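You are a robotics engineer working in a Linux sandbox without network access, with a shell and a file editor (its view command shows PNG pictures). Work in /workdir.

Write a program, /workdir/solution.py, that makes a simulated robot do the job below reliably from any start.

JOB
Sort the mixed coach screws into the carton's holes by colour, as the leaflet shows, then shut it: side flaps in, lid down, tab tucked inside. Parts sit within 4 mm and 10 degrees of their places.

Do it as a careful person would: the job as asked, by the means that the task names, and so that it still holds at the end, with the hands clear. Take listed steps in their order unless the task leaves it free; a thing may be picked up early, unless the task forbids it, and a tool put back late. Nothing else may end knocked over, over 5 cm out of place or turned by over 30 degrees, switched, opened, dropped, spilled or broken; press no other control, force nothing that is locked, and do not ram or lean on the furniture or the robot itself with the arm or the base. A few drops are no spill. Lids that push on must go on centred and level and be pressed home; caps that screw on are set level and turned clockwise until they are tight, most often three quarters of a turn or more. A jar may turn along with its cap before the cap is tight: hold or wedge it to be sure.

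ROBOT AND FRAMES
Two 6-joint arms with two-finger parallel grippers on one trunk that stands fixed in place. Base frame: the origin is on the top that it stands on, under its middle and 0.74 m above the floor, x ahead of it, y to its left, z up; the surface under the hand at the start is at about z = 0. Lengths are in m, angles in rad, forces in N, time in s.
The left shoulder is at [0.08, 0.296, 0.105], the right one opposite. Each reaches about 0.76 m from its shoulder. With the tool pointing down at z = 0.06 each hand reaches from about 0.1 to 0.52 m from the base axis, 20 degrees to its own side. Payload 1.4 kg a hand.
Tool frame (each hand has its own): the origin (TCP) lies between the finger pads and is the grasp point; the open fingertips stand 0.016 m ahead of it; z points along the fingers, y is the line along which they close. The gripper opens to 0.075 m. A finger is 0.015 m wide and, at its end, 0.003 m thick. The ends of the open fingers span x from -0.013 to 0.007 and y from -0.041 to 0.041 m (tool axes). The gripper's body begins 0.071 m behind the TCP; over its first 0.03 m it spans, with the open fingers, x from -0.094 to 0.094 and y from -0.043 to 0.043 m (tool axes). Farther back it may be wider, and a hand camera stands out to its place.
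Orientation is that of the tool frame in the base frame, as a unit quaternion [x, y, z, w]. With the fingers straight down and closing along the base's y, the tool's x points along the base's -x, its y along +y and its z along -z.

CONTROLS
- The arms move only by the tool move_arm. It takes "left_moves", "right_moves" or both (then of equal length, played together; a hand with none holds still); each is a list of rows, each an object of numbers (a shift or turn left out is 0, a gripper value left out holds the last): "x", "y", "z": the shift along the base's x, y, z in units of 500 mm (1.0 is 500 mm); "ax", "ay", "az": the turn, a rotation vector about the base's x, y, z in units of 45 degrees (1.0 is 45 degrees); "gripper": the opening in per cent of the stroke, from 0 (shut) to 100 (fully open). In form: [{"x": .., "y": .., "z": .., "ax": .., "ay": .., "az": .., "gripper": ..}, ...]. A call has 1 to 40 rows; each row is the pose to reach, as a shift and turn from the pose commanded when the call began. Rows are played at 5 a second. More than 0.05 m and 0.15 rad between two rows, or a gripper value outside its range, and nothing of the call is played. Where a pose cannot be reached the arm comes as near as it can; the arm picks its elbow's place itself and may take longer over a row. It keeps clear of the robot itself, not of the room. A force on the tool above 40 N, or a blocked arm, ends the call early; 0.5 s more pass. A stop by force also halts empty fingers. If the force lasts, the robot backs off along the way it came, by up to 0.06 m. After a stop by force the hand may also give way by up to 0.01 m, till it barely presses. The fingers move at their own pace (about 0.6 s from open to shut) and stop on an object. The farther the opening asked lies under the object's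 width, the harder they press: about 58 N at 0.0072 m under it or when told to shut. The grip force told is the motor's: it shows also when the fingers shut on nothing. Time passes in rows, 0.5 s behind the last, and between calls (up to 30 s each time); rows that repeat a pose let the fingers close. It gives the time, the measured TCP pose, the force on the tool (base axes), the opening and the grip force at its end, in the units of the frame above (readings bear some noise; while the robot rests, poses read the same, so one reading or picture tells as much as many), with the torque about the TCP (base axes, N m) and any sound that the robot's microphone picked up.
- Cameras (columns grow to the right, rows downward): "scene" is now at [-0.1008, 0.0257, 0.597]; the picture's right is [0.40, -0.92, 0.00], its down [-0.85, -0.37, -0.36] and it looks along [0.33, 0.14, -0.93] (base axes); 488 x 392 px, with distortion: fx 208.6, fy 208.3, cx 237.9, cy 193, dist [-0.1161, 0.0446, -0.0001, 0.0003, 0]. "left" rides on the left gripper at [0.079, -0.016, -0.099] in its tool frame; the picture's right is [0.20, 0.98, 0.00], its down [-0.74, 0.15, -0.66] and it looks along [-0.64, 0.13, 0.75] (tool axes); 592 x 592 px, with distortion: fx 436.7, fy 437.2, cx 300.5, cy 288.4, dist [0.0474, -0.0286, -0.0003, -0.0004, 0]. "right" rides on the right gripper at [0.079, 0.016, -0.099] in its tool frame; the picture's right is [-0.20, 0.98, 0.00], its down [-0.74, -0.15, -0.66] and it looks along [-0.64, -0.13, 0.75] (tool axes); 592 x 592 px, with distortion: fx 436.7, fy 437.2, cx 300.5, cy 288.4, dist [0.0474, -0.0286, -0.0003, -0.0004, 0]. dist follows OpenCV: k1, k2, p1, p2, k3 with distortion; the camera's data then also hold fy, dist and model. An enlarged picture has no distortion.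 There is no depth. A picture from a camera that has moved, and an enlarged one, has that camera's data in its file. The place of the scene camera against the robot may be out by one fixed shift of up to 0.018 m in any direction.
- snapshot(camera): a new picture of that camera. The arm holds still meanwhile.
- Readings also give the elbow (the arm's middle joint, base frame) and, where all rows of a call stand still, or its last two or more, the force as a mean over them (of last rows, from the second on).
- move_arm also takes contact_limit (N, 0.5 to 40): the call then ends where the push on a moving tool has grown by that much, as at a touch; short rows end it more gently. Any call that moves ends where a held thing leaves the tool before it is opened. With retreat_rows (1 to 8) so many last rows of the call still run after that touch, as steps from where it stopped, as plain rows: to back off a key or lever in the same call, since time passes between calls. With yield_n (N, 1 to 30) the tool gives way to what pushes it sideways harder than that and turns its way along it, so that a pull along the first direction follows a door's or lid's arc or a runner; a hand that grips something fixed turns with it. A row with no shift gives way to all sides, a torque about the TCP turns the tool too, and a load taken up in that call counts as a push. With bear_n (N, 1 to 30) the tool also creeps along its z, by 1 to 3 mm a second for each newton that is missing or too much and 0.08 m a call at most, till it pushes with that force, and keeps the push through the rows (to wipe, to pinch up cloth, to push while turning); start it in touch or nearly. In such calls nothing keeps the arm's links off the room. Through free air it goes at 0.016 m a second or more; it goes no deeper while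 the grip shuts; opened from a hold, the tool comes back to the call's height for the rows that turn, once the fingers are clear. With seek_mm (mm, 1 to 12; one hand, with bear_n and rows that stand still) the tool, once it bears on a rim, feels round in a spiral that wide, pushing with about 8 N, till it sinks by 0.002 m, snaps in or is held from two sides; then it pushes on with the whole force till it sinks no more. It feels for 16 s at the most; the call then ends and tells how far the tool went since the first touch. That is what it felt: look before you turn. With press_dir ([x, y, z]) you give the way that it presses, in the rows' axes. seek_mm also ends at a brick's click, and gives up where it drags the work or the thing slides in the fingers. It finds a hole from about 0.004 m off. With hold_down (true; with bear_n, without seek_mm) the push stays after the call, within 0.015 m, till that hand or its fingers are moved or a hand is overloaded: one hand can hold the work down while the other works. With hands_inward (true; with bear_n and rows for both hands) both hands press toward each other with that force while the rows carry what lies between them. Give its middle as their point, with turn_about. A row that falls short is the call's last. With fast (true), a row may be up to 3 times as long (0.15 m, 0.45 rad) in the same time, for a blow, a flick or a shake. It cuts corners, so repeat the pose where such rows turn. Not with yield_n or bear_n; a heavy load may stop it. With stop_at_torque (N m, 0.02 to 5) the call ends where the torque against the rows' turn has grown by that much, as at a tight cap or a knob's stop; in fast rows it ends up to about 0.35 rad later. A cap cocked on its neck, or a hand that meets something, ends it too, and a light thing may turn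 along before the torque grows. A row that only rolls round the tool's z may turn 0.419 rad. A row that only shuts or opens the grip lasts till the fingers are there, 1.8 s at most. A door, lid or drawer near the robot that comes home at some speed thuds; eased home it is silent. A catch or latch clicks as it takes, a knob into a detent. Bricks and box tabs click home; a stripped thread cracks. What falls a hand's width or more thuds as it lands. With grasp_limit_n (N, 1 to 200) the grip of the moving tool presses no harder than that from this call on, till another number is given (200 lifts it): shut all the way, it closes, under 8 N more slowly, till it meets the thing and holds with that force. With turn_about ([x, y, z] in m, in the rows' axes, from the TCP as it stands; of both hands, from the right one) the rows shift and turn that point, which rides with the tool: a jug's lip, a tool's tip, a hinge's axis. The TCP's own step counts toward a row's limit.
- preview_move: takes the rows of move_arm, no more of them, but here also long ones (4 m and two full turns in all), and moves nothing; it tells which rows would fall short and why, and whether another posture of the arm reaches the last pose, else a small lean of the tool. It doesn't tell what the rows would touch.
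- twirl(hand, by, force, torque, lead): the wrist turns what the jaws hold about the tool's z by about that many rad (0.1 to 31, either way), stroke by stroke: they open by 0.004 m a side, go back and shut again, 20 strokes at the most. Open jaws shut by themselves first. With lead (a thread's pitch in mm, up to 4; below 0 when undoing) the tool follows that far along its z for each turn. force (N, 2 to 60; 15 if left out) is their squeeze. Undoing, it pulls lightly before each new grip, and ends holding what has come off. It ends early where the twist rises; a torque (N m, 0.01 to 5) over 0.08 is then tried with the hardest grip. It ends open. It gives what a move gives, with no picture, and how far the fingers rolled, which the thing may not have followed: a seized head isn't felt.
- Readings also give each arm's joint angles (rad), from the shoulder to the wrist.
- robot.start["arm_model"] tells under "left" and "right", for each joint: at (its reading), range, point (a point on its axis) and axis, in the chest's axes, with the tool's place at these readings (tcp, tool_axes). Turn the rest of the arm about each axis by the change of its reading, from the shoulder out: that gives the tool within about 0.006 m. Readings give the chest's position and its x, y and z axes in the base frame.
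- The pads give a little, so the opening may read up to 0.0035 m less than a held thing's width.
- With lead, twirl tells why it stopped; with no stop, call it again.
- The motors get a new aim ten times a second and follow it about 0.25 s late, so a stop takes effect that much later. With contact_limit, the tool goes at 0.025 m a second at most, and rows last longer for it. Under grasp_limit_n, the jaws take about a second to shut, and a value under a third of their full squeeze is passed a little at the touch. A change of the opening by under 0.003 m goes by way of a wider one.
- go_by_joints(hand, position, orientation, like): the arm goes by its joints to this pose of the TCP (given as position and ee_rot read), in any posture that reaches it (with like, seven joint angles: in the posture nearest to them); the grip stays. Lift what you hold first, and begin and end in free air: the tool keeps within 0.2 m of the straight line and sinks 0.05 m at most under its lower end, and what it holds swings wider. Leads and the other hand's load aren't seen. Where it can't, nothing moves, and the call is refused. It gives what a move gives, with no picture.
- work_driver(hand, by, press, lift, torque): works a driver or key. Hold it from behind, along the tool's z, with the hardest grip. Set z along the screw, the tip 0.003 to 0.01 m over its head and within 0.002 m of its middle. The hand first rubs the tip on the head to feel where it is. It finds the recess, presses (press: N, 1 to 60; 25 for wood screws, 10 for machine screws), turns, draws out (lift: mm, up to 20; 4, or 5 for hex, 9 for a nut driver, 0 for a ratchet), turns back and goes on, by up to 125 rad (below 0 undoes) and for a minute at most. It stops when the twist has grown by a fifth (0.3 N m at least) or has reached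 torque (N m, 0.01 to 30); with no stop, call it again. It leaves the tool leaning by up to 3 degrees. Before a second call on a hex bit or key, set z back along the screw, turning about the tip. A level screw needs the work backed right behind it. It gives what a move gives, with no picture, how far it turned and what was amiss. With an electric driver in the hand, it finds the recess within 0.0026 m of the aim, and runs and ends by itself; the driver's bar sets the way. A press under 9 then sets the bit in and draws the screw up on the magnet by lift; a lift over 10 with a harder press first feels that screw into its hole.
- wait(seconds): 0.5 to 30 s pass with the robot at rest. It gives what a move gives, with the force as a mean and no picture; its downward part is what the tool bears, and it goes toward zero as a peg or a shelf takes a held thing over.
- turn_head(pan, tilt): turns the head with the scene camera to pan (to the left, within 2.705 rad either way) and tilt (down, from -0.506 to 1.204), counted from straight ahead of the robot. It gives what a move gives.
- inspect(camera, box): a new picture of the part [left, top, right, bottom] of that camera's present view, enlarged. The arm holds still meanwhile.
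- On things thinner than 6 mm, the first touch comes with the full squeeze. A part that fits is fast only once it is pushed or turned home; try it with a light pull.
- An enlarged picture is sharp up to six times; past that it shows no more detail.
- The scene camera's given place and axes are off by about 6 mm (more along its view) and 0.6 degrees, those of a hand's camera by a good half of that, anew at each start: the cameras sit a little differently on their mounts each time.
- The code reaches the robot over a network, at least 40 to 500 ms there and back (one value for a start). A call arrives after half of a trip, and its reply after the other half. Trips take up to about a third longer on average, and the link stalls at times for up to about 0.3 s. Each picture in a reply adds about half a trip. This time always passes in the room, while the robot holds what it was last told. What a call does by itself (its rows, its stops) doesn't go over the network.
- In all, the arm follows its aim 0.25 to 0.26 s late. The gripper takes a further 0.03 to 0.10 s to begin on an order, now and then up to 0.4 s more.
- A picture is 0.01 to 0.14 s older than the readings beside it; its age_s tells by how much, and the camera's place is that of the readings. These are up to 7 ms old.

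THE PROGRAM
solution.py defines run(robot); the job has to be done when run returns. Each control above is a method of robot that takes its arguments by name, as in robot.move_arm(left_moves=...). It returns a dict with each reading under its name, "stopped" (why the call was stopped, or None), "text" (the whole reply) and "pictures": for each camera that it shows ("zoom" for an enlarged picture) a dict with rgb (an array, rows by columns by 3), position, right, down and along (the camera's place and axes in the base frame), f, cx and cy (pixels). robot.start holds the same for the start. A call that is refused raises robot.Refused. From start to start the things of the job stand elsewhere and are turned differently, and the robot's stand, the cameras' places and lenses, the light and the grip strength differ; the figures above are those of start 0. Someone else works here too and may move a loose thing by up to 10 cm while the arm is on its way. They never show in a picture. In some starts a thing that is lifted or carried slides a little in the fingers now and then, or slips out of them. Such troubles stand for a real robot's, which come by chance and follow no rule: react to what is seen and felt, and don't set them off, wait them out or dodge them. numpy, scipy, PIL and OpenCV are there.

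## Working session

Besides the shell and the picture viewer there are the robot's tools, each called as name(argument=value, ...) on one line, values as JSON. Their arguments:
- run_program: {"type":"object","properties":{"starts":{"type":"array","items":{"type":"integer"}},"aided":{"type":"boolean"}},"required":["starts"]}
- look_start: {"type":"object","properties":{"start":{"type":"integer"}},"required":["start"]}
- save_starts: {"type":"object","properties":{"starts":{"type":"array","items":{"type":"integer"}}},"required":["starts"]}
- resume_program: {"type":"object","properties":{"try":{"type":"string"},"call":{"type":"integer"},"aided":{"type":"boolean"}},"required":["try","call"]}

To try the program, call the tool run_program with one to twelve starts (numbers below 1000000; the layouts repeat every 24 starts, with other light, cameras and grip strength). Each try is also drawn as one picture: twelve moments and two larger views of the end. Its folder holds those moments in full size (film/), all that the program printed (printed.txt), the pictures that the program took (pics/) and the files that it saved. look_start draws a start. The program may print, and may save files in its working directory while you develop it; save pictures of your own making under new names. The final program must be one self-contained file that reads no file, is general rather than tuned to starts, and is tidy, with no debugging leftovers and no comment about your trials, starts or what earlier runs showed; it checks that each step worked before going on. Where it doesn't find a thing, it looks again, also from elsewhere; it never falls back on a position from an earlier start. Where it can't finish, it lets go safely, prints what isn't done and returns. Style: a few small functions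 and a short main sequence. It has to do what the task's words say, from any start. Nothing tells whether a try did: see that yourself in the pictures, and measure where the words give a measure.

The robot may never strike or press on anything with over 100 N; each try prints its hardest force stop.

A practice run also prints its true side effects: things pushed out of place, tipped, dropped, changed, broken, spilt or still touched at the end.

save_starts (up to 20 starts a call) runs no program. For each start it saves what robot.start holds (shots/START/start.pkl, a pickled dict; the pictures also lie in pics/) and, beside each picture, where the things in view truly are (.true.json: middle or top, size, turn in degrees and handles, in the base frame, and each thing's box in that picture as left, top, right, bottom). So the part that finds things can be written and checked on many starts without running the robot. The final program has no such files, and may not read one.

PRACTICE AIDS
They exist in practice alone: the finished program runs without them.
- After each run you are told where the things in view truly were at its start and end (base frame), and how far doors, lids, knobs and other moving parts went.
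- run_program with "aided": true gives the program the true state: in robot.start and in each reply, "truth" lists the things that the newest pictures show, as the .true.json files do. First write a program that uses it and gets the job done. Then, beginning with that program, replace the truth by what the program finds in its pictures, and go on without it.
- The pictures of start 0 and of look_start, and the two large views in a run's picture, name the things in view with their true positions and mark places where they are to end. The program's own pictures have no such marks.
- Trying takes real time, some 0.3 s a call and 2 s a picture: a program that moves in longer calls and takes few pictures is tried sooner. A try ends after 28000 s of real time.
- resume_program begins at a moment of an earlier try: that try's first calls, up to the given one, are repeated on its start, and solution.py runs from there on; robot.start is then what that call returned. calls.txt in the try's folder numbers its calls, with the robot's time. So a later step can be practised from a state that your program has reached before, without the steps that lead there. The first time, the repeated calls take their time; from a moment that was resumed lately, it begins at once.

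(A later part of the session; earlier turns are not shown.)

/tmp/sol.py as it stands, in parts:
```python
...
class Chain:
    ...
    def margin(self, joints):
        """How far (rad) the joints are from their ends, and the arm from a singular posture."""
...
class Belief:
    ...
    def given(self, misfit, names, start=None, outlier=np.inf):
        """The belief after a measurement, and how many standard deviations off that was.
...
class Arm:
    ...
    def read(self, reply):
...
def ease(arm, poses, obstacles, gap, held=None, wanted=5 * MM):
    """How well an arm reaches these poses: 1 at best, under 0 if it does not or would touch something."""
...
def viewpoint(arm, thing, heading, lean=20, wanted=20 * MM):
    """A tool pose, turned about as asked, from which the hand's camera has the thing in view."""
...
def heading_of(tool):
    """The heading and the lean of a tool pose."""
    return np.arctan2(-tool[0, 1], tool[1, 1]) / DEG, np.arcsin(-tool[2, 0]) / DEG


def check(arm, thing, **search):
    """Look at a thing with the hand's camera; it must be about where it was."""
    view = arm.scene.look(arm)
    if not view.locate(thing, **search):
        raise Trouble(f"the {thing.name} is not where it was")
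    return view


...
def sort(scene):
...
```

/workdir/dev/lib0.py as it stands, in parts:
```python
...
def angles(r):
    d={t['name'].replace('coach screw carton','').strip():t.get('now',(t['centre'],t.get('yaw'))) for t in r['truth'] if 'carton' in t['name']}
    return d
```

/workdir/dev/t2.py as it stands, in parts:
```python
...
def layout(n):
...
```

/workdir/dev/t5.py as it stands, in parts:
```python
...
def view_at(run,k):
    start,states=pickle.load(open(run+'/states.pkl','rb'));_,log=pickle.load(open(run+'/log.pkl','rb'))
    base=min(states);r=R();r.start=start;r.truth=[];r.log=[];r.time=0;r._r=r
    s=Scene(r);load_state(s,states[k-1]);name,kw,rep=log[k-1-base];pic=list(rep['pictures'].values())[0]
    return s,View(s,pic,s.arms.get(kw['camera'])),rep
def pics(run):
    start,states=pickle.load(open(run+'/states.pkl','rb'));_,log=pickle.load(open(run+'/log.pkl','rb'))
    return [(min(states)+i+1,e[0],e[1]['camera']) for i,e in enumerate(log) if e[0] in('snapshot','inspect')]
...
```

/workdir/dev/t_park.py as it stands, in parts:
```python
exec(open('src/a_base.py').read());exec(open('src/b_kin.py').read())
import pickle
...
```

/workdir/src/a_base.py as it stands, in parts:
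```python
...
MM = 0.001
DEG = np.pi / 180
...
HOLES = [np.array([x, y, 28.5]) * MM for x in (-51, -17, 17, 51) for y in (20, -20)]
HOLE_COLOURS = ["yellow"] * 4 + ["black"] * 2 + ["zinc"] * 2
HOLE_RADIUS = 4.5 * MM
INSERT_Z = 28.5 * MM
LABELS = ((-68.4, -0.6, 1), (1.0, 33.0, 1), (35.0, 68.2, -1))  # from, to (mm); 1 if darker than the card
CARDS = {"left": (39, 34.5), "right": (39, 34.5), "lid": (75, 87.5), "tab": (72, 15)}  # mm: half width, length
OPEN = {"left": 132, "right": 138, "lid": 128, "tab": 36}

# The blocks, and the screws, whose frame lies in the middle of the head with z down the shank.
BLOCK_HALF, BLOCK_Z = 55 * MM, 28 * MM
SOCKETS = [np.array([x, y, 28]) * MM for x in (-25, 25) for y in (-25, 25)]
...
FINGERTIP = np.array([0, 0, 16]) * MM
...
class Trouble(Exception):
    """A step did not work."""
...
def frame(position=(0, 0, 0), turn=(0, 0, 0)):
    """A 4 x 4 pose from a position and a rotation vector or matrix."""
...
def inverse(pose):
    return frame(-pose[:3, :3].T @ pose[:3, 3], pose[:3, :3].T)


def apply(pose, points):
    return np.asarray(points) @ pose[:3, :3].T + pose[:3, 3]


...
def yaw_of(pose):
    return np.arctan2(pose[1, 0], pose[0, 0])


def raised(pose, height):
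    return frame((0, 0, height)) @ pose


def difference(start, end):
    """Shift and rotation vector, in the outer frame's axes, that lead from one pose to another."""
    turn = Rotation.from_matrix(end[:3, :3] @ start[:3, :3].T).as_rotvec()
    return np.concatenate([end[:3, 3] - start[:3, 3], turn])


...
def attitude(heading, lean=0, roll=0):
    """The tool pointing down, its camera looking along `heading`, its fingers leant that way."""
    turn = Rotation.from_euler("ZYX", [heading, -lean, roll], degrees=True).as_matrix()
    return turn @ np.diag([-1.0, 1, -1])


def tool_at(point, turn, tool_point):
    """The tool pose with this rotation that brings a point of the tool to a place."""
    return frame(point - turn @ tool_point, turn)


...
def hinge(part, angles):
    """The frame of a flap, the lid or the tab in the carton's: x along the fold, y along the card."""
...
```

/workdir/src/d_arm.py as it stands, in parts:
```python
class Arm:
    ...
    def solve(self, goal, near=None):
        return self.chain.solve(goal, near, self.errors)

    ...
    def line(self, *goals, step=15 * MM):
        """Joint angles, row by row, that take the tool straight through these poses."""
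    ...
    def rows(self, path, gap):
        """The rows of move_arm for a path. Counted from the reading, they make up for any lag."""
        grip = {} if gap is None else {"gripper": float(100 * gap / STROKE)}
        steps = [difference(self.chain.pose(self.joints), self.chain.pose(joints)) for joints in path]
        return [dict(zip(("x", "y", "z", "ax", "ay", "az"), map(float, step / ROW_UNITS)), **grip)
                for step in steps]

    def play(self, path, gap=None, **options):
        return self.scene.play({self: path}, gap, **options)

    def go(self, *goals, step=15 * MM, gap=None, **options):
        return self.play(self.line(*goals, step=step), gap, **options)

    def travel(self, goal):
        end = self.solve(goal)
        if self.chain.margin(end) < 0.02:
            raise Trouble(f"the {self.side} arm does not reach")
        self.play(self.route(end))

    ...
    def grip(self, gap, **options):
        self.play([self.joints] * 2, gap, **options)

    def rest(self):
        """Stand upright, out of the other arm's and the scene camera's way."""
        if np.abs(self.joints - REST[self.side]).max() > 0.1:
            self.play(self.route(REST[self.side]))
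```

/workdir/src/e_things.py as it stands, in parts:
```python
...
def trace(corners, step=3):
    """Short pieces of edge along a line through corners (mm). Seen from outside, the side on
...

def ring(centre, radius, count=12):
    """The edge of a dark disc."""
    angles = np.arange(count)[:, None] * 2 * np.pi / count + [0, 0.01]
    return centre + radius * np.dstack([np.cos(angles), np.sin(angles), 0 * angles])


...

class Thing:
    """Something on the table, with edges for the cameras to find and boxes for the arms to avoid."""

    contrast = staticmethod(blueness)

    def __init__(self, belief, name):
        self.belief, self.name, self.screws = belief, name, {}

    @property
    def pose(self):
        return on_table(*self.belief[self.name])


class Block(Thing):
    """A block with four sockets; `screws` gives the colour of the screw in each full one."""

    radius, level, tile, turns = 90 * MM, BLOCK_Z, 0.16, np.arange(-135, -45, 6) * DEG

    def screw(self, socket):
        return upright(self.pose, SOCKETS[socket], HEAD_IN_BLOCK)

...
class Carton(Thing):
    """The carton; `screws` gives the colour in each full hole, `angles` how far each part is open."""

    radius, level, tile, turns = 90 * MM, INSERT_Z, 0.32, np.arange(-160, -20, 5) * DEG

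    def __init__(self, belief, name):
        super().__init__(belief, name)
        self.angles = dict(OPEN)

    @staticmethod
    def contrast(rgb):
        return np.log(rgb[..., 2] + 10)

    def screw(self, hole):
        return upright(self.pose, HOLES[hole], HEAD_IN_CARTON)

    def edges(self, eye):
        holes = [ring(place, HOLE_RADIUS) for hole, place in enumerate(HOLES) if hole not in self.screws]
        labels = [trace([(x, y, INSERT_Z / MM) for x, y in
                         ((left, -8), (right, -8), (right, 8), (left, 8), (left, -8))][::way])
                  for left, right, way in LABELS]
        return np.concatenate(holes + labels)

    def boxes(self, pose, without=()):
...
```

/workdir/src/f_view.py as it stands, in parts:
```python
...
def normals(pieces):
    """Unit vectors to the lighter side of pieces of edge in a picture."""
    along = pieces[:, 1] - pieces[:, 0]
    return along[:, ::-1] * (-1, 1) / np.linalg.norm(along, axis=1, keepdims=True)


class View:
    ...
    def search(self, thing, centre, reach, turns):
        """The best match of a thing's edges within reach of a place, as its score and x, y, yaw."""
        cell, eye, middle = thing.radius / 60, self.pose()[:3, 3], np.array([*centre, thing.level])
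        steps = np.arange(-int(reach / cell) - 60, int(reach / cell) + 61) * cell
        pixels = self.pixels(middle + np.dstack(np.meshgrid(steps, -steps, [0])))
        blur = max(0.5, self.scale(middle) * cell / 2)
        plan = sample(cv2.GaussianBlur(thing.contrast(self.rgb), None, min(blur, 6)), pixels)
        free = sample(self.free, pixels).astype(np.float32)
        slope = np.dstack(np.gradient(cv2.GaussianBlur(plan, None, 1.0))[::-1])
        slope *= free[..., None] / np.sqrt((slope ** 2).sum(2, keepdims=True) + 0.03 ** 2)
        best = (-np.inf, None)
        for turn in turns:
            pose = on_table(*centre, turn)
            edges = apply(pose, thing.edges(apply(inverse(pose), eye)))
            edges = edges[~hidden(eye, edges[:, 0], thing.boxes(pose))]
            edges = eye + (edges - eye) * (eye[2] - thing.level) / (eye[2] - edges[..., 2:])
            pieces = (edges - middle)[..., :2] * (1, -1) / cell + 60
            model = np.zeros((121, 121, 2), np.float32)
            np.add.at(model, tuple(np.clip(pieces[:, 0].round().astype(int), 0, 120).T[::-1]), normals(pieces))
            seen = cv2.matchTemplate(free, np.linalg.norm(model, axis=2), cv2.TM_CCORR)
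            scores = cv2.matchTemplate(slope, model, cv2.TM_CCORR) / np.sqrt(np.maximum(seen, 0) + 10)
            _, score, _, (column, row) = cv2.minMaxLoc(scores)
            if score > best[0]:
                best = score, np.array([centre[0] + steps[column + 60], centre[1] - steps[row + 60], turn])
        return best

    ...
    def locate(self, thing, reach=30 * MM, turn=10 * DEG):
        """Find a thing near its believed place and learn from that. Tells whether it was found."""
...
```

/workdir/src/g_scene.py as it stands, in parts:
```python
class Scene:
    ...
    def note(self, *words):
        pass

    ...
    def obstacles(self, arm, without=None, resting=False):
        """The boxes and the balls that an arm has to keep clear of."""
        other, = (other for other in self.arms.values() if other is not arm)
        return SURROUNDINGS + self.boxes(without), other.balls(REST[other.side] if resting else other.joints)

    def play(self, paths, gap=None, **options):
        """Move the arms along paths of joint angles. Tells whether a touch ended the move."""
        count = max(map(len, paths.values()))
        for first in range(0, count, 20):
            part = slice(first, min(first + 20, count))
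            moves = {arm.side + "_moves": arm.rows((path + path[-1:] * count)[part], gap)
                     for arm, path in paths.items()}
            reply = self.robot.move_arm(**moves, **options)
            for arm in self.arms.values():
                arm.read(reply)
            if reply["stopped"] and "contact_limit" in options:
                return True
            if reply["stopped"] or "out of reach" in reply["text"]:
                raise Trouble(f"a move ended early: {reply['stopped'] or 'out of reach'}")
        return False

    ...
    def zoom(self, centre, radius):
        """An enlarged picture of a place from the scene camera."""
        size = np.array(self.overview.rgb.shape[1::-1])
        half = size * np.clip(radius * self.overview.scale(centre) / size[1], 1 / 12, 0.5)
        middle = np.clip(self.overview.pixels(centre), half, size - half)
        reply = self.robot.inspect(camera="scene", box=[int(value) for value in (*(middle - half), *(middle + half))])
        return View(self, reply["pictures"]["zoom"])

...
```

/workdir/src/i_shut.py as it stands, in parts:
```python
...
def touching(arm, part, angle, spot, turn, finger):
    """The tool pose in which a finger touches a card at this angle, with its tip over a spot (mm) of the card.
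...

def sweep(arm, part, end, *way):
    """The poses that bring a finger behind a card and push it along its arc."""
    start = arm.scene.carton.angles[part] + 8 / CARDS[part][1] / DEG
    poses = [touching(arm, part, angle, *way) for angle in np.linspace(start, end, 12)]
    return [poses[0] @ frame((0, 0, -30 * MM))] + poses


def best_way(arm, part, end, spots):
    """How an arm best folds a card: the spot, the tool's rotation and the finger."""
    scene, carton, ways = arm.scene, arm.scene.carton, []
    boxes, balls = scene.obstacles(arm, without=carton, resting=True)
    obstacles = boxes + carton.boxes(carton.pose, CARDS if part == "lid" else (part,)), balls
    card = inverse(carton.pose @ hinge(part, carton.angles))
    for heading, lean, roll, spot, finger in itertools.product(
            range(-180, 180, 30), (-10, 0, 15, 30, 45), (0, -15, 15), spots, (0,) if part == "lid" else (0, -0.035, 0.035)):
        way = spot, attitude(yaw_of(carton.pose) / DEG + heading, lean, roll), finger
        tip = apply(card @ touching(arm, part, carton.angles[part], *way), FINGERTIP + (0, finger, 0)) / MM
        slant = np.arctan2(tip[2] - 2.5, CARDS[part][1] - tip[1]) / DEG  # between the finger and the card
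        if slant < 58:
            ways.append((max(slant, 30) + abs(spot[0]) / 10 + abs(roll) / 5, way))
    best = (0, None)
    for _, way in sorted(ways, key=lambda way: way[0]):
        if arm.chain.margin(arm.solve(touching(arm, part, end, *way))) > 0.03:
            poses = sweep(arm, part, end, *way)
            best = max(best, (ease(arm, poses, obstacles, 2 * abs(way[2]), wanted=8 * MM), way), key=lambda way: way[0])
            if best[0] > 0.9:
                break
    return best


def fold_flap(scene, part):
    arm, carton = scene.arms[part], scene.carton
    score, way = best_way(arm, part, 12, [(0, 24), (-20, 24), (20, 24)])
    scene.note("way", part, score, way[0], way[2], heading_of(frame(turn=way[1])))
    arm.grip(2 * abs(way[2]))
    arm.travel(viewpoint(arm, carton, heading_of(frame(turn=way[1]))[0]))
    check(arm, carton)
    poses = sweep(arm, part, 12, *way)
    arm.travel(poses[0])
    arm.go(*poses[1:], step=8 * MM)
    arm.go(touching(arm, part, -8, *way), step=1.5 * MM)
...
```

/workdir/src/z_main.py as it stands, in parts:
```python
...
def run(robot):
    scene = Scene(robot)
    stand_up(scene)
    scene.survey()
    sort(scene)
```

```bash
cd /workdir && for r in 024 028; do sed -n '/^FROM/,$p' runs/${r}_start1/solution.py; cat runs/${r}_start1/notes.txt | cut -c1-160 | head -30; done; python3 - <<'E'
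import json,glob
for f in sorted(glob.glob('shots/1/pics/*scene*.true.json')):
    for t in json.load(open(f))['things']:
        if 'screw' in t['name'] and 'carton' not in t['name']: continue
        print(json.dumps(t)[:700])
E
```

```text
FROM = ('runs/017_start1', 205)
def experiment(s):
    s.note('a', 'begin')
    for side in ('left', 'right'):
        fold_flap(s, side)
        if side == 'left': s.arms[side].rest()
    arm = s.arms['right']
    arm.grip(0)
    arm.travel(viewpoint(arm, s.carton, inward(s, arm)))
    check(arm, s.carton)
    way = (0, 78), attitude(inward(s, arm), 20), 0
    poses = sweep(arm, 'lid', 12, *way)
    arm.travel(poses[0]); arm.go(poses[1])
    arm.go(*[touching(arm, 'lid', a, *way) for a in np.linspace(128, 63, 8)], step=8 * MM)
    s.note('a', 63, local(s, arm), arm.force)
    top = touching(arm, 'lid', 60, *way)
    for d in range(0, 44, 4):
        arm.go(raised(top, -d * MM), step=2 * MM)
        s.note('a', d, local(s, arm), arm.force)
#205 t0 a begin C[132  13] -71.0 R 138.1 tab 36.0
#205 t0 way left 1 [0 24] -0.035 [-157 15]
#209 t341 locate left carton 94 1 0.813 prior err [-5.51  0.36] -0.2
   TEXT heard: thud
#213 t355 a left C[132  13] -71.0 L -0.0 R 138.1 lid 129.5 tab 36.0
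#214 t357 a left C[132  13] -71.0 L 35.1 R 138.1 lid 129.5 tab 36.0
#216 t364 way right 1 [0 24] -0.035 [22.7 15]
#219 t371 locate right carton 94 1 0.814 prior err [-6.59 -0.63] -0.3
   TEXT heard: thud
#223 t384 a right C[132  13] -71.0 L 35.2 R -0.0 lid 129.7 tab 36.0
#224 t386 a right C[132  13] -71.0 L 35.3 R 35.2 lid 129.7 tab 36.0
#227 t391 locate right carton 62 0.954 1.21 prior err [-6.22 -0.31] -0.2
#230 t400 a 63 [  0.35  13.04 125.43] [ 0.9  0.4 -0.5] C[132  13] -71.0 L 35.3 R 35.2 lid 61.1 tab 35.1
#231 t401 a 0 [ -0.6   11.3  127.48] [0.6 0.4 0. ] C[132  13] -71.0 L 35.1 R 35.1 lid 60.7 tab 35.1
#232 t402 a 4 [ -1.32  11.06 126.07] [ 0.3 -0.1  0.1] C[132  13] -71.0 L 34.5 R 34.5 lid 60.4 tab 35.1
#233 t404 a 8 [ -2.52  11.67 122.07] [ 1.9 -0.1  0.2] C[132  13] -71.0 L 33.4 R 33.4 lid 59.5 tab 35.1
#234 t405 a 12 [ -0.36   8.93 115.59] [0.9 1.3 1.3] C[127  11] -73.0 L 32.2 R 32.2 lid 58.7 tab 35.1
#235 t406 a 16 [  0.32   9.01 111.8 ] [0.8 0.9 0.6] C[126  10] -73.0 L 31.1 R 31.1 lid 57.8 tab 35.1
#236 t408 a 20 [  1.65   8.23 103.63] [ 0.4 -1.  -0.6] C[120   8] -75.0 L 30.0 R 30.0 lid 57.0 tab 35.1
#237 t408 a 24 [  0.33   8.1  102.3 ] [0.6 1.1 0.4] C[120   8] -75.0 L 29.7 R 29.7 lid 56.7 tab 35.1
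#238 t409 a 28 [ 1.1   6.74 98.53] [2.2 1.4 0.4] C[120   8] -75.0 L 25.1 R 25.1 lid 52.4 tab 35.1
#239 t411 a 32 [ 0.51  4.9  94.5 ] [-0.2 -0.7  0.5] C[120   8] -75.0 L 21.2 R 21.2 lid 47.5 tab 35.1
#240 t412 a 36 [ 0.24  7.45 91.6 ] [0.1 0.2 0.9] C[120   8] -75.0 L 20.2 R 20.2 lid 46.1 tab 35.1
#241 t413 a 40 [-0.29  8.   86.38] [ 0.1 -1.  -0.6] C[120   8] -75.0 L 17.4 R 17.4 lid 41.5 tab 35.1
real 106 s cpu 7
FROM = ('runs/026_start1', 253)
def experiment(s):
    arm = s.arms['right']; s.belief.mean[s.belief.slots['carton']] += (4 * MM, 2 * MM, 3 * DEG)
    arm.grip(74 * MM)
    def to(front, rear, z, step=2):
        g = rear - front
        arm.go(hand_at(s, arm, rear, z, -g / 2, 0, X=20), step=step * MM, gap=g * MM)
        s.note('a', tips(s, arm), arm.force)
    arm.travel(hand_at(s, arm, 17, 115, -37, 0, X=20))
    to(-57, 17, 80, 5); to(-57, 17, 67)
    s.look(arm)
    to(-50, 17, 67); to(-46, 17, 68.5); to(-42, 17, 70); to(-38, 17, 71)
    s.look(arm)
    to(-39, 17, 66); to(-39, 17, 63); to(-39, 17, 60); to(-39, 17, 57);  to(-39, 17, 53)
    s.look(arm)
    to(-50, 17, 57); to(-50, 17, 90)
    s.look(arm)
#256 t444 a [[-57.23  80.48] [16.17 80.65]] [0.5 1.8 1.4] C[124  10] -72.0 L 14.5 R 14.5 lid 36.0 tab 33.6
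#257 t446 a [[-56.73  67.68] [16.67 67.47]] [ 0.4 -0.2  1.5] C[124  10] -72.0 L 7.2 R 7.2 lid 17.4 tab 33.6
   TEXT heard: thud, thud
#259 t447 a [[-50.79  67.11] [15.81 67.24]] [-1.6 -0.8  1. ] C[124  10] -72.0 L 6.5 R 6.5 lid 15.3 tab 20.1
   TEXT heard: thud, thud
#260 t448 a [[-46.98  67.15] [15.32 66.87]] [-1.5 -1.4 -0.7] C[125  10] -72.0 L 5.9 R 5.9 lid 13.3 tab 9.2
   TEXT heard: thud
#261 t450 a [[-43.6   68.73] [14.9  67.98]] [-0.1 -0.2  0.6] C[125  10] -72.0 L 6.0 R 6.0 lid 13.7 tab 1.3
#262 t451 a [[-39.66  69.89] [15.04 69.25]] [-0.8  0.2 -0.3] C[127  11] -72.0 L 6.4 R 6.4 lid 15.0 tab -8.7
#264 t453 a [[-37.65  69.12] [18.25 69.17]] [ 0.4 -0.1  0.2] C[129  12] -71.0 L 6.7 R 6.7 lid 16.0 tab -8.7
#265 t454 a [[-37.55  65.48] [18.25 65.76]] [-0.9  0.3  2.1] C[129  12] -71.0 L 5.2 R 5.2 lid 11.3 tab -9.6
#266 t455 a [[-37.33  62.76] [18.66 63.77]] [-1.4 -1.9  3.3] C[130  12] -71.0 tilt 2 L 3.7 R 3.7 lid 6.4 tab -7.6
#267 t457 a [[-36.52  60.44] [20.07 61.33]] [-1.5 -2.8  5.8] C[131  12] -71.0 tilt 2 L 2.2 R 2.2 lid 1.8 tab -3.8
   TEXT heard: thud, thud
#268 t458 a [[-38.57  58.87] [17.53 59.47]] [-1.5 -3.2  8.9] C[130  13] -71.0 L 1.5 R 1.5 lid -0.0 tab 5.8
#270 t460 a [[-46.47  58.66] [20.43 59.15]] [ 0.1 -3.3 11.6] C[133  15] -70.0 L 1.5 R 1.5 lid -0.0 tab 5.8
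#271 t464 a [[-54.7   70.75] [12.67 68.68]] [-0.2 -0.5 -0.6] C[133  15] -70.0 L 1.5 R 1.5 lid 0.0 tab 5.8
real 52 s cpu 1
{"name": "coach screw carton", "centre": [0.131, 0.016, 0.028], "size": [0.15, 0.09, 0.056], "yaw": -71.0, "tilt": 0, "foot_top_z": [0.0, 0.056], "box": [206, 202, 277, 257]}
{"name": "leaflet", "centre": [0.428, 0.382, 0.133], "size": [0.42, 0.193, 0.265], "yaw": -88.0, "tilt": 0, "foot_top_z": [0.0, 0.265], "box": [54, 46, 203, 163]}
{"name": "coach screw carton tab", "centre": [0.222, 0.047, 0.132], "moves": "turns", "axis": [-0.33, 0.94, 0.0], "pivot": [0.224, 0.048, 0.125], "now": 36.0, "shut_open": [5.0, 100.0], "box": [199, 166, 260, 180]}
{"name": "coach screw carton lid", "centre": [0.199, 0.039, 0.092], "moves": "turns", "axis": [-0.33, 0.94, 0.0], "pivot": [0.173, 0.03, 0.058], "now": 128.0, "shut_open": [0.0, 200.0], "box": [198, 168, 266, 215]}
{"name": "left coach screw carton flap", "centre": [0.102, 0.097, 0.069], "moves": "turns", "axis": [-0.94, -0.33, 0.0], "pivot": [0.106, 0.086, 0.057], "now": 132.0, "shut_open": [0.0, 200.0], "box": [195, 216, 212, 248]}
{"name": "right coach screw carton flap", "centre": [0.159, -0.067, 0.068], "moves": "turns", "axis": [0.94, 0.33, 0.0], "pivot": [0.155, -0.055, 0.057], "now": 138.0, "shut_open": [0.0, 200.0], "box": [266, 199, 287, 232]}
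```

```bash
cd /workdir && python3 - <<'E'
exec(open('dev/t5.py').read().split("if __name__")[0])
ims=[]
for run in ('runs/026_start1','runs/029_start1','runs/024_start1'):
    P=pics(run);print(run,P)
    for k,n,c in P:
        if (run[5:8]=='026') or (run[5:8]=='029' and k<286 ) or (run[5:8]=='024' and k>220):
            s,v,_=view_at(run,k); im=v.rgb.astype(np.uint8)[...,::-1]
            if n=='snapshot' and c=='scene':continue
            ims.append(cv2.resize(im,(480,480*im.shape[0]//im.shape[1])))
ims=[np.pad(i,((0,480-i.shape[0]),(0,0),(0,0))) for i in ims]
while len(ims)%4:ims.append(0*ims[0])
cv2.imwrite('dev/v.png',np.vstack([np.hstack(ims[i:i+4]) for i in range(0,len(ims),4)]))
E
```

```text
runs/026_start1 [(249, 'snapshot', 'right'), (251, 'snapshot', 'right'), (253, 'inspect', 'scene')]
runs/029_start1 [(276, 'snapshot', 'right'), (282, 'snapshot', 'right'), (284, 'inspect', 'scene'), (285, 'snapshot', 'scene')]
runs/024_start1 [(209, 'snapshot', 'left'), (219, 'snapshot', 'right'), (227, 'snapshot', 'right')]
```

View /workdir/dev/v.png

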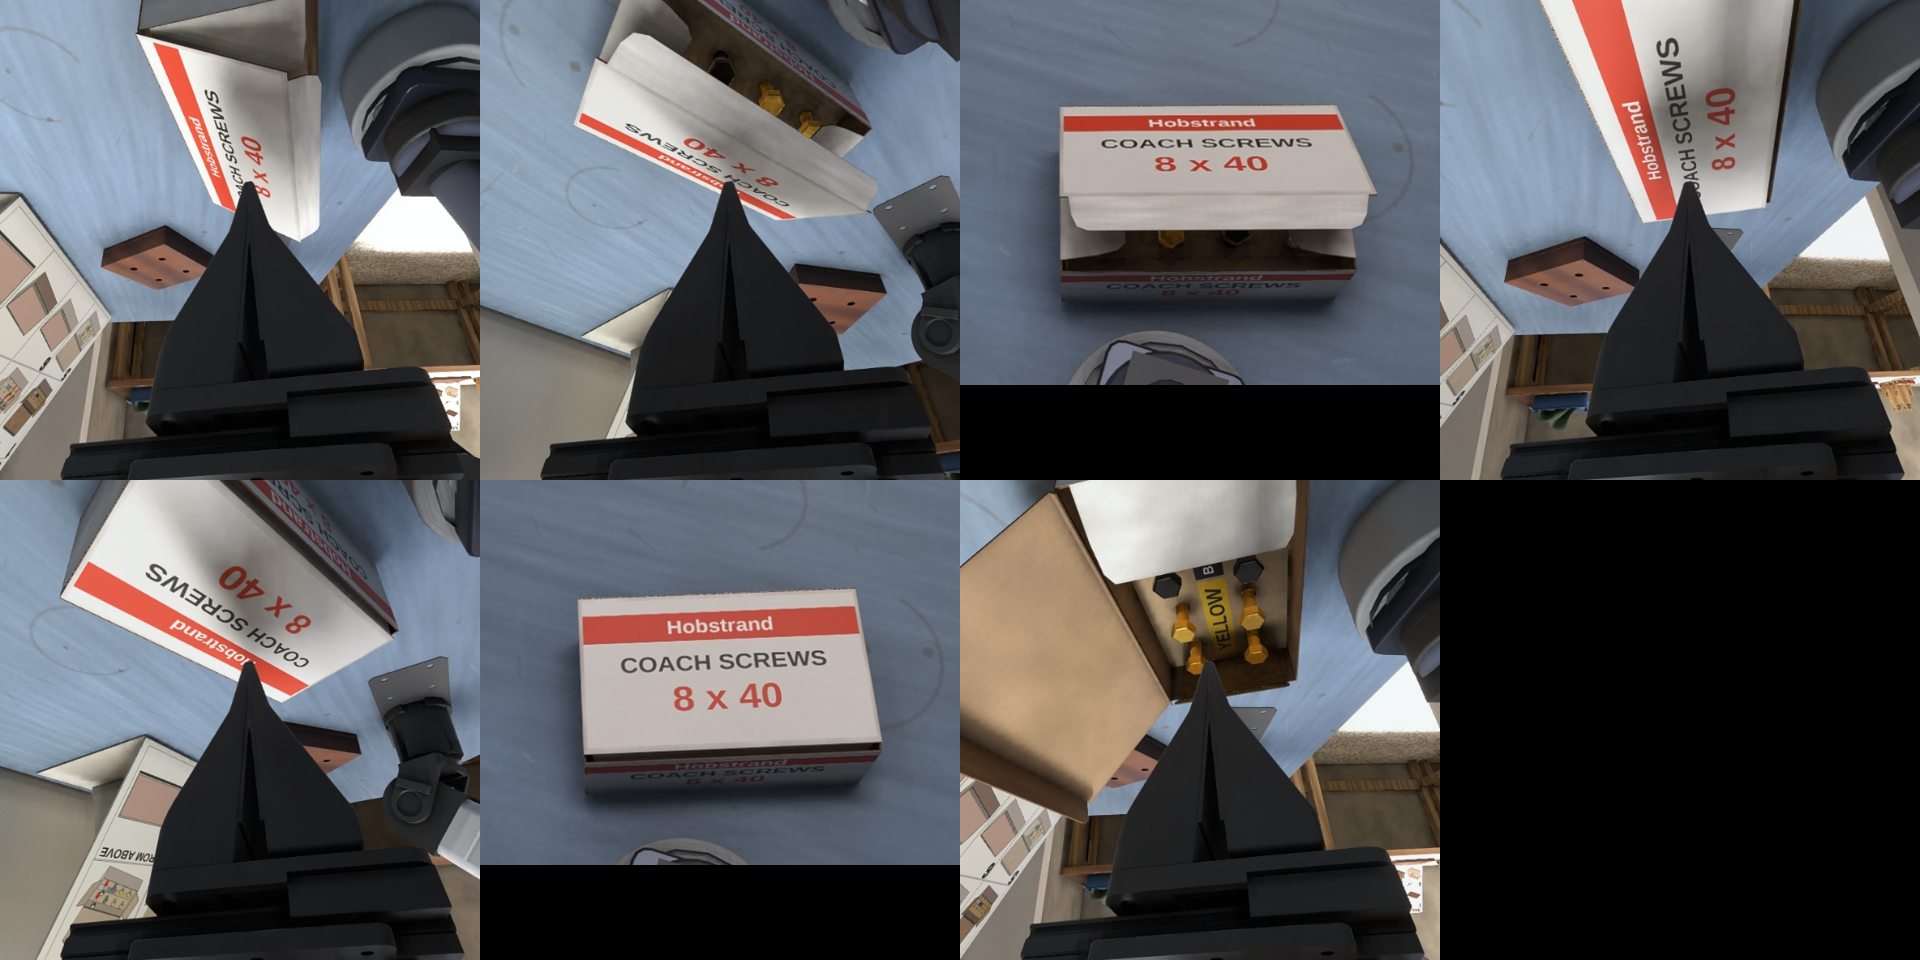

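```bash
cd /workdir && python3 - <<'E'
import re
def sub(f,a,b,n=1):
    s=open(f).read(); assert a in s,(f,a); open(f,'w').write(s.replace(a,b,n))
sub('src/a_base.py','"lid": (75, 87.5)','"lid": (75, 86)')
sub('src/e_things.py','''    radius, level, tile, turns = 90 * MM, INSERT_Z, 0.32, np.arange(-160, -20, 5) * DEG
''','''    radius, tile, turns = 90 * MM, 0.32, np.arange(-160, -20, 5) * DEG
''')
sub('src/e_things.py','''    @staticmethod
    def contrast(rgb):
        return np.log(rgb[..., 2] + 10)
''','''    @property
    def covered(self):
        """Whether the lid hides the inside, so that the carton is known by the lid's print."""
        return self.angles["lid"] < 60

    @property
    def level(self):
        return 70 * MM if self.covered else INSERT_Z

    def contrast(self, rgb):
        return whiteness(rgb) if self.covered else np.log(rgb[..., 2] + 10)
''')
sub('src/e_things.py','''        holes = [ring(place, HOLE_RADIUS) for hole, place in enumerate(HOLES) if hole not in self.screws]
        labels = [trace([(x, y, INSERT_Z / MM) for x, y in
                         ((left, -8), (right, -8), (right, 8), (left, 8), (left, -8))][::way])
                  for left, right, way in LABELS]
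        return np.concatenate(holes + labels)
''','''        if self.covered:
            return apply(hinge("lid", self.angles), np.concatenate([patch(*part, 1.3) for part in LID_PRINT]))
        holes = [ring(place, HOLE_RADIUS) for hole, place in enumerate(HOLES) if hole not in self.screws]
        return np.concatenate(holes + [patch(*label, INSERT_Z / MM) for label in LABELS])
''')
sub('src/e_things.py','''def ring(''','''def patch(left, right, near, far, way, z):
    """The edge of a rectangle (mm) that is darker (way 1) or lighter (way -1) than what lies around it."""
    return trace([(left, near, z), (right, near, z), (right, far, z), (left, far, z), (left, near, z)][::way])


def ring(''')
sub('src/e_things.py','''class Thing:''','''def whiteness(rgb):
    """Tells the carton's white outside from its print, its inside and the table."""
    return 2 * np.log(rgb.min(-1) + 10) - np.log(rgb.max(-1) + 10)


class Thing:''')
sub('src/a_base.py','''LABELS = ((-68.4, -0.6, 1), (1.0, 33.0, 1), (35.0, 68.2, -1))  # from, to (mm); 1 if darker than the card
''','''LABELS = ((-68.4, -0.6, -8, 8, 1), (1.0, 33.0, -8, 8, 1), (35.0, 68.2, -8, 8, -1))  # see patch()
LID_PRINT = ((-75.3, 75.3, 0, 85.7, -1), (-73.4, 73.4, 10.3, 26.5, 1))  # the white face and its red stripe
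''')
sub('src/f_view.py','''            model = np.zeros((121, 121, 2), np.float32)
            np.add.at(model, tuple(np.clip(pieces[:, 0].round().astype(int), 0, 120).T[::-1]), normals(pieces))
''','''            pieces, model = pieces[np.abs(pieces[:, 0] - 60).max(1) < 60], np.zeros((121, 121, 2), np.float32)
            np.add.at(model, tuple(pieces[:, 0].round().astype(int).T[::-1]), normals(pieces))
''')
sub('src/g_scene.py','''        count = max(map(len, paths.values()))
        for first in range(0, count, 20):
            part = slice(first, min(first + 20, count))
            moves = {arm.side + "_moves": arm.rows((path + path[-1:] * count)[part], gap)
                     for arm, path in paths.items()}
            reply = self.robot.move_arm(**moves, **options)
''','''        count = max(map(len, paths.values()))
        paths = {arm: [arm.joints] + path + path[-1:] * (count - len(path)) for arm, path in paths.items()}
        for first in range(0, count, 40):
            moves = {arm.side + "_moves": arm.rows(path[first:first + 41], gap) for arm, path in paths.items()}
            reply = self.robot.move_arm(**moves, **options)
''')
sub('src/d_arm.py','''        """The rows of move_arm for a path. Counted from the reading, they make up for any lag."""
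''','''        """The rows of move_arm for a path. As it begins at the reading, they make up for any lag."""
''')
sub('src/d_arm.py','''        steps = [difference(self.chain.pose(self.joints), self.chain.pose(joints)) for joints in path]
''','''        steps = [difference(self.chain.pose(path[0]), self.chain.pose(joints)) for joints in path[1:]]
''')
sub('src/d_arm.py','''    def travel(self, goal):''','''    def press(self, *goals, step, gap=None):
        """Go on against a touch. The next move then begins at the aim and not at the reading."""
        path = self.line(*goals, step=step)
        self.play(path, gap)
        self.joints = path[-1]

    def travel(self, goal):''')
s=open('src/i_shut.py').read()
s=s[:s.index('def sweep')]+'''def sweep(arm, part, end, *way):
    """The poses that bring a finger behind an open card and push it along its arc."""
    start = OPEN[part] + 8 / CARDS[part][1] / DEG
    poses = [touching(arm, part, angle, *way) for angle in np.linspace(start, end, 12)]
    return [poses[0] @ frame((0, 0, -30 * MM))] + poses


def slant(arm, part, spot, turn, finger):
    """The angle at which a finger meets an open card."""
    card = arm.scene.carton.pose @ hinge(part, OPEN)
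    tip = apply(inverse(card) @ touching(arm, part, OPEN[part], spot, turn, finger), FINGERTIP + (0, finger, 0)) / MM
    return np.arctan2(tip[2] - 2.5, CARDS[part][1] - tip[1]) / DEG


def lengthwise(arm, swing, lean, roll=0):
    """The tool's rotation that looks along the carton from this arm's end of it."""
    return attitude(yaw_of(arm.scene.carton.pose) / DEG + (0 if arm.side == "left" else 180) + swing, lean, roll)


def easiest(scene, ways, touched):
    """The first of some ways (arm, gap, poses) that is easy to go, or else the easiest one.

    Its poses come back in the carton's frame. The hand may touch the cards in `touched`.
    """
    carton, best = scene.carton, (0, None)
    for arm, gap, poses in ways:
        boxes, balls = scene.obstacles(arm, without=carton, resting=True)
        score = ease(arm, poses, (boxes + carton.boxes(carton.pose, touched), balls), gap, wanted=8 * MM)
        if score > best[0]:
            best = score, (arm, gap, [inverse(carton.pose) @ pose for pose in poses])
        if score > 0.9:
            break
    scene.note("way", touched, best[0], best[1] and best[1][0].side)
    if best[1] is None:
        raise Trouble("no hand gets at the carton to shut it")
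    return best[1]


def flap_ways(scene, part):
    carton = scene.carton
    for arm in sorted(scene.arms.values(), key=lambda arm: arm.side != part):
        ways = []
        for swing, lean, roll, x, finger in itertools.product(
                range(-180, 180, 30), (-10, 0, 15, 30, 45), (0, -15, 15), (0, -20, 20), (0, -0.035, 0.035)):
            way = (x, 24), lengthwise(arm, swing, lean, roll), finger
            ways.append((slant(arm, part, *way), abs(x) / 10 + abs(roll) / 5, way))
        for angle, _, way in sorted(ways, key=lambda way: max(way[0], 30) + way[1]):
            if angle < 58 and arm.chain.margin(arm.solve(touching(arm, part, 12, *way))) > 0.03:
                yield arm, 2 * abs(way[2]), sweep(arm, part, 12, *way)


def lid_ways(scene):
    """Along the lid's arc until it meets the flaps, then straight down, which drags the carton least."""
    for roll, swing, x, lean, side in itertools.product(
            (0, 12, -12), (0, 20, -20, 40, -40), (0, -25, 25), (20, 32, 8, 44), ("right", "left")):
        arm = scene.arms[side]
        poses = sweep(arm, "lid", 60, (x, 78), lengthwise(arm, swing, lean, roll), 0)
        yield arm, 0, poses + [raised(poses[-1], -depth * MM) for depth in (22, 58)]


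def tuck_ways(scene):
    """The open hand astride the lid's front half: one finger holds the lid down, the other pushes the tab in."""
    for swing, x, lean, side in itertools.product((0, 8, -8), (20, 40, 0, -20), (25, 35, 15, 45), ("right", "left")):
        arm, way = scene.arms[side], 1 if side == "right" else -1
        yield arm, 74 * MM, [tool_at(apply(scene.carton.pose, np.array([way * x, 15, z]) * MM), lengthwise(arm, swing, lean),
                                     np.array([6, -way * gap / 2, 16]) * MM) for gap, z in TUCK]


def approach(arm, gap, poses):
    """Look at the carton with the hand's camera and go to the first of some poses in its frame."""
    scene = arm.scene
    scene.rest(but=arm)
    arm.grip(gap)
    arm.travel(viewpoint(arm, scene.carton, heading_of(scene.carton.pose @ poses[0])[0]))
    check(arm, scene.carton)
    arm.travel(scene.carton.pose @ poses[0])
    return [scene.carton.pose @ pose for pose in poses]


def fold_flap(scene, part):
    """Fold a flap in and hold it down until its crease has given."""
    arm, gap, poses = easiest(scene, flap_ways(scene, part), (part,))
    poses = approach(arm, gap, poses)
    arm.go(*poses[1:], step=8 * MM)
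    arm.press(raised(poses[-1], -8.5 * MM), step=1.5 * MM)
    scene.robot.wait(seconds=5)
    scene.note("a", part)
    arm.go(arm.pose @ frame((0, 0, -50 * MM)), step=8 * MM)
    scene.carton.angles[part] = 35
    scene.note("a", part)


def fold_lid(scene):
    """Bring the lid down over the flaps, slowly where they resist, and crease it so that it stays ajar."""
    arm, gap, poses = easiest(scene, lid_ways(scene), CARDS)
    *arc, past_flaps, low = approach(arm, gap, poses)
    arm.go(*arc[1:], step=8 * MM)
    scene.note("a", "lid top")
    arm.press(past_flaps, step=0.28 * MM)
    scene.note("a", "past flaps")
    arm.press(low, step=2 * MM)
    scene.robot.wait(seconds=5)
    scene.note("a", "low")
    arm.go(raised(low, 60 * MM), step=6 * MM)
    scene.carton.angles.update(lid=40, left=16, right=16)
    scene.note("a", "lid")


def tuck(scene):
    """Push the tab behind the front wall and press the lid home."""
    arm, gap, poses = easiest(scene, tuck_ways(scene), CARDS)
    approach(arm, gap, poses)
    check(arm, scene.carton, reach=8 * MM, turn=2.5 * DEG)
    for (gap, z), pose in zip(TUCK[1:], poses[1:]):
        move = arm.press if z < 62 else arm.go
        move(scene.carton.pose @ pose, step=(2.5 if z < 72 else 6) * MM, gap=gap * MM)
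        scene.note("a", gap, z, apply(inverse(scene.carton.pose) @ arm.pose, np.array([6 * MM, -arm.gap / 2 * (1 if arm.side == "right" else -1), 16 * MM])) / MM, arm.force)


def find_lid(scene):
    """Measure with the scene camera how far the lid stands open, and where the carton is now."""
    carton = scene.carton
    scene.rest()
    x, y, yaw = scene.belief[carton.name]
    view = scene.zoom(np.array([x, y, 0.06]), 120 * MM)

    def score(angle):
        carton.angles["lid"] = angle
        return view.search(carton, (x, y), 30 * MM, yaw + np.arange(-10, 11, 2.5) * DEG)[0]

    rough = max(range(0, 56, 5), key=score)
    carton.angles["lid"] = max(range(max(rough - 4, 0), rough + 5), key=score)
    scene.note("a", "lid seen", carton.angles["lid"])
    if not view.locate(carton):
        raise Trouble("the lid is not to be seen")


def shut(scene):
    for part in ("left", "right"):
        fold_flap(scene, part)
    fold_lid(scene)
    for _ in range(4):
        find_lid(scene)
        if scene.carton.angles["lid"] < 5:
            return
        tuck(scene)
'''
open('src/i_shut.py','w').write(s)
sub('src/a_base.py','''
# The blocks''','''TUCK = ((74, 115), (74, 80), (74, 68), (67, 68), (60, 69), (53, 70.5), (53, 48), (53, 60), (66, 61), (66, 110))  # mm: gap, height

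# The blocks''')
sub('src/g_scene.py','''    def rest(self):
        for arm in sorted(self.arms.values(), key=lambda arm: -arm.pose[2, 3]):
            arm.rest()
''','''    def rest(self, but=None):
        for arm in sorted(self.arms.values(), key=lambda arm: -arm.pose[2, 3]):
            if arm is not but:
                arm.rest()
''')
sub('src/z_main.py','    sort(scene)\n','    sort(scene)\n    shut(scene)\n')
E
cat > dev/t7.py <<'E'
import sys; sys.argv,args=sys.argv[:1],sys.argv[1:]
exec(open('dev/t2.py').read().split("if __name__")[0])
def desc(s,w,gen,touched):
    t0=time.time();N=[0];sc=[0]
    def count(g):
        for x in g:N[0]+=1;yield x
    s.note=lambda *a:sc.__setitem__(0,a[2])
    try:arm,gap,P=easiest(s,count(gen),touched)
    except Trouble:return '%s FAIL'%w
    h,l=heading_of(P[2]);
    try:v='%d'%round((heading_of(viewpoint(arm,s.carton,heading_of(s.carton.pose@P[0])[0]))[0]-heading_of(s.carton.pose@P[0])[0]+180)%360-180)
    except Trouble:v='X'
    return '%s %s%.1f n%d h%d l%d v%s %.0fs'%(w,arm.side[0],sc[0],N[0],round(h),round(l),v,time.time()-t0)
for n in map(int,args):
    s=layout(n);c=s.carton;c.screws=dict(enumerate(HOLE_COLOURS));out=[]
    for b in s.blocks:b.screws={}
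    for part in ('left','right'):
        out.append(desc(s,part,flap_ways(s,part),(part,)));c.angles[part]=35
    out.append(desc(s,'lid',lid_ways(s),CARDS));c.angles.update(lid=38,left=16,right=16)
    s.belief.mean[s.belief.slots['carton'][:2]]-=c.pose[:2,1]*.008
    out.append(desc(s,'tuck',tuck_ways(s),CARDS))
    print(n,(c.pose[:2,3]*1000).round(),' | '.join(out),flush=True)
E
(python3 dev/t7.py $(seq 0 11) > /tmp/a.txt 2>&1 & python3 dev/t7.py $(seq 12 23) > /tmp/b.txt 2>&1; wait); cat /tmp/a.txt /tmp/b.txt
```

```text
0 [167. 138.] left l1.0 n9 h86 l15 v0 1s | right r1.0 n3 h94 l15 v0 1s | lid l1.0 n2 h0 l20 v0 0s | tuck r0.3 n96 h180 l15 v0 3s
1 [123.  13.] left l1.0 n5 h-86 l15 v0 1s | right r1.0 n3 h94 l15 v25 1s | lid r1.0 n1 h180 l20 v0 0s | tuck r0.3 n96 h180 l45 v0 3s
2 [170. 185.] left l1.0 n42 h90 l15 v0 3s | right r1.0 n3 h94 l15 v25 1s | lid l1.0 n2 h0 l20 v0 0s | tuck r0.3 n96 h180 l15 v0 3s
3 [182. 146.] left l1.0 n6 h86 l15 v0 1s | right r1.0 n3 h94 l15 v25 1s | lid l1.0 n2 h0 l20 v0 0s | tuck r0.3 n96 h-180 l15 v0 3s
4 [175. 137.] left l1.0 n6 h86 l15 v0 1s | right r1.0 n3 h94 l15 v25 1s | lid l1.0 n2 h0 l20 v0 0s | tuck l0.3 n96 h0 l15 v0 3s
5 [207.  52.] left l1.0 n3 h52 l30 v0 1s | right r1.0 n3 h94 l15 v0 1s | lid r1.0 n1 h180 l20 v0 0s | tuck l0.3 n96 h0 l45 v0 3s
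6 [198. 179.] left l1.0 n1 h52 l30 v0 1s | right r1.0 n3 h94 l15 v50 2s | lid r1.0 n3 h180 l32 v0 0s | tuck l0.3 n96 h0 l25 v50 3s
7 [205. 131.] left l1.0 n5 h86 l15 v0 1s | right r1.0 n3 h94 l15 v0 1s | lid l1.0 n2 h0 l20 v0 0s | tuck l0.3 n96 h0 l45 v0 4s
8 [138. 112.] left l1.0 n8 h86 l15 v0 1s | right r1.0 n7 h-90 l0 v-50 2s | lid r1.0 n1 h-180 l20 v0 0s | tuck l0.3 n96 h0 l15 v0 3s
9 [152. 156.] left l1.0 n11 h116 l15 v0 2s | right r1.0 n3 h94 l15 v50 2s | lid r1.0 n1 h180 l20 v0 0s | tuck l0.3 n96 h0 l45 v50 5s
10 [179. 148.] left l1.0 n5 h86 l15 v0 2s | right r1.0 n3 h94 l15 v25 2s | lid l1.0 n2 h0 l20 v0 0s | tuck l0.3 n96 h0 l15 v25 4s
11 [140.  41.] left l1.0 n1 h-93 l-10 v25 1s | right r1.0 n7 h-90 l0 v-25 2s | lid r1.0 n1 h-180 l20 v0 0s | tuck l0.3 n96 h0 l45 v0 4s
12 [129.  66.] left l1.0 n8 h86 l15 v0 1s | right r1.0 n8 h-94 l15 v-25 1s | lid r1.0 n1 h180 l20 v0 0s | tuck l0.3 n96 h0 l45 v0 4s
13 [159. 110.] left l1.0 n6 h86 l15 v0 1s | right r1.0 n6 h-87 l-10 v-50 2s | lid r1.0 n1 h-180 l20 v0 0s | tuck l0.3 n96 h0 l45 v0 3s
14 [116.  96.] left l1.0 n4 h-90 l0 v25 1s | right r1.0 n42 h161 l45 v0 3s | lid r0.9 n1 h180 l20 v0 0s | tuck r0.3 n96 h180 l45 v0 3s
15 [170. 153.] left l1.0 n7 h86 l15 v0 1s | right r1.0 n3 h94 l15 v25 1s | lid l1.0 n2 h0 l20 v0 0s | tuck r0.3 n96 h-180 l15 v0 3s
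16 [193. 162.] left l1.0 n5 h86 l15 v0 1s | right r1.0 n3 h94 l15 v25 1s | lid l1.0 n2 h0 l20 v0 0s | tuck l0.3 n96 h0 l45 v50 3s
17 [138. 104.] left l1.0 n6 h86 l15 v0 1s | right r1.0 n8 h-94 l15 v-25 1s | lid r1.0 n1 h-180 l20 v0 0s | tuck l0.3 n96 h0 l45 v0 3s
18 [173. 180.] left l1.0 n11 h116 l15 v0 1s | right r1.0 n3 h94 l15 v50 2s | lid r1.0 n3 h180 l32 v0 0s | tuck l0.3 n96 h0 l35 v80 3s
19 [180.  28.] left l1.0 n3 h-93 l-10 v25 1s | right r1.0 n3 h94 l15 v0 1s | lid r0.9 n1 h180 l20 v0 0s | tuck r0.3 n96 h180 l45 v0 4s
20 [112.  92.] left l1.0 n8 h86 l15 v0 1s | right r1.0 n9 h-98 l30 v-25 2s | lid r1.0 n1 h180 l20 v0 0s | tuck l0.3 n96 h0 l15 v0 3s
21 [123.  69.] left l1.0 n4 h-90 l0 v25 2s | right r1.0 n33 h131 l45 v25 3s | lid r1.0 n1 h-180 l20 v0 0s | tuck r0.3 n96 h-180 l45 v0 4s
22 [140. 112.] left l1.0 n6 h86 l15 v0 2s | right r1.0 n8 h-94 l15 v-25 2s | lid r1.0 n1 h180 l20 v0 0s | tuck l0.3 n96 h0 l15 v0 4s
23 [176. 108.] left l1.0 n5 h86 l15 v0 1s | right r1.0 n4 h98 l30 v25 1s | lid r1.0 n1 h-180 l20 v0 0s | tuck l0.3 n96 h0 l45 v0 4s
```

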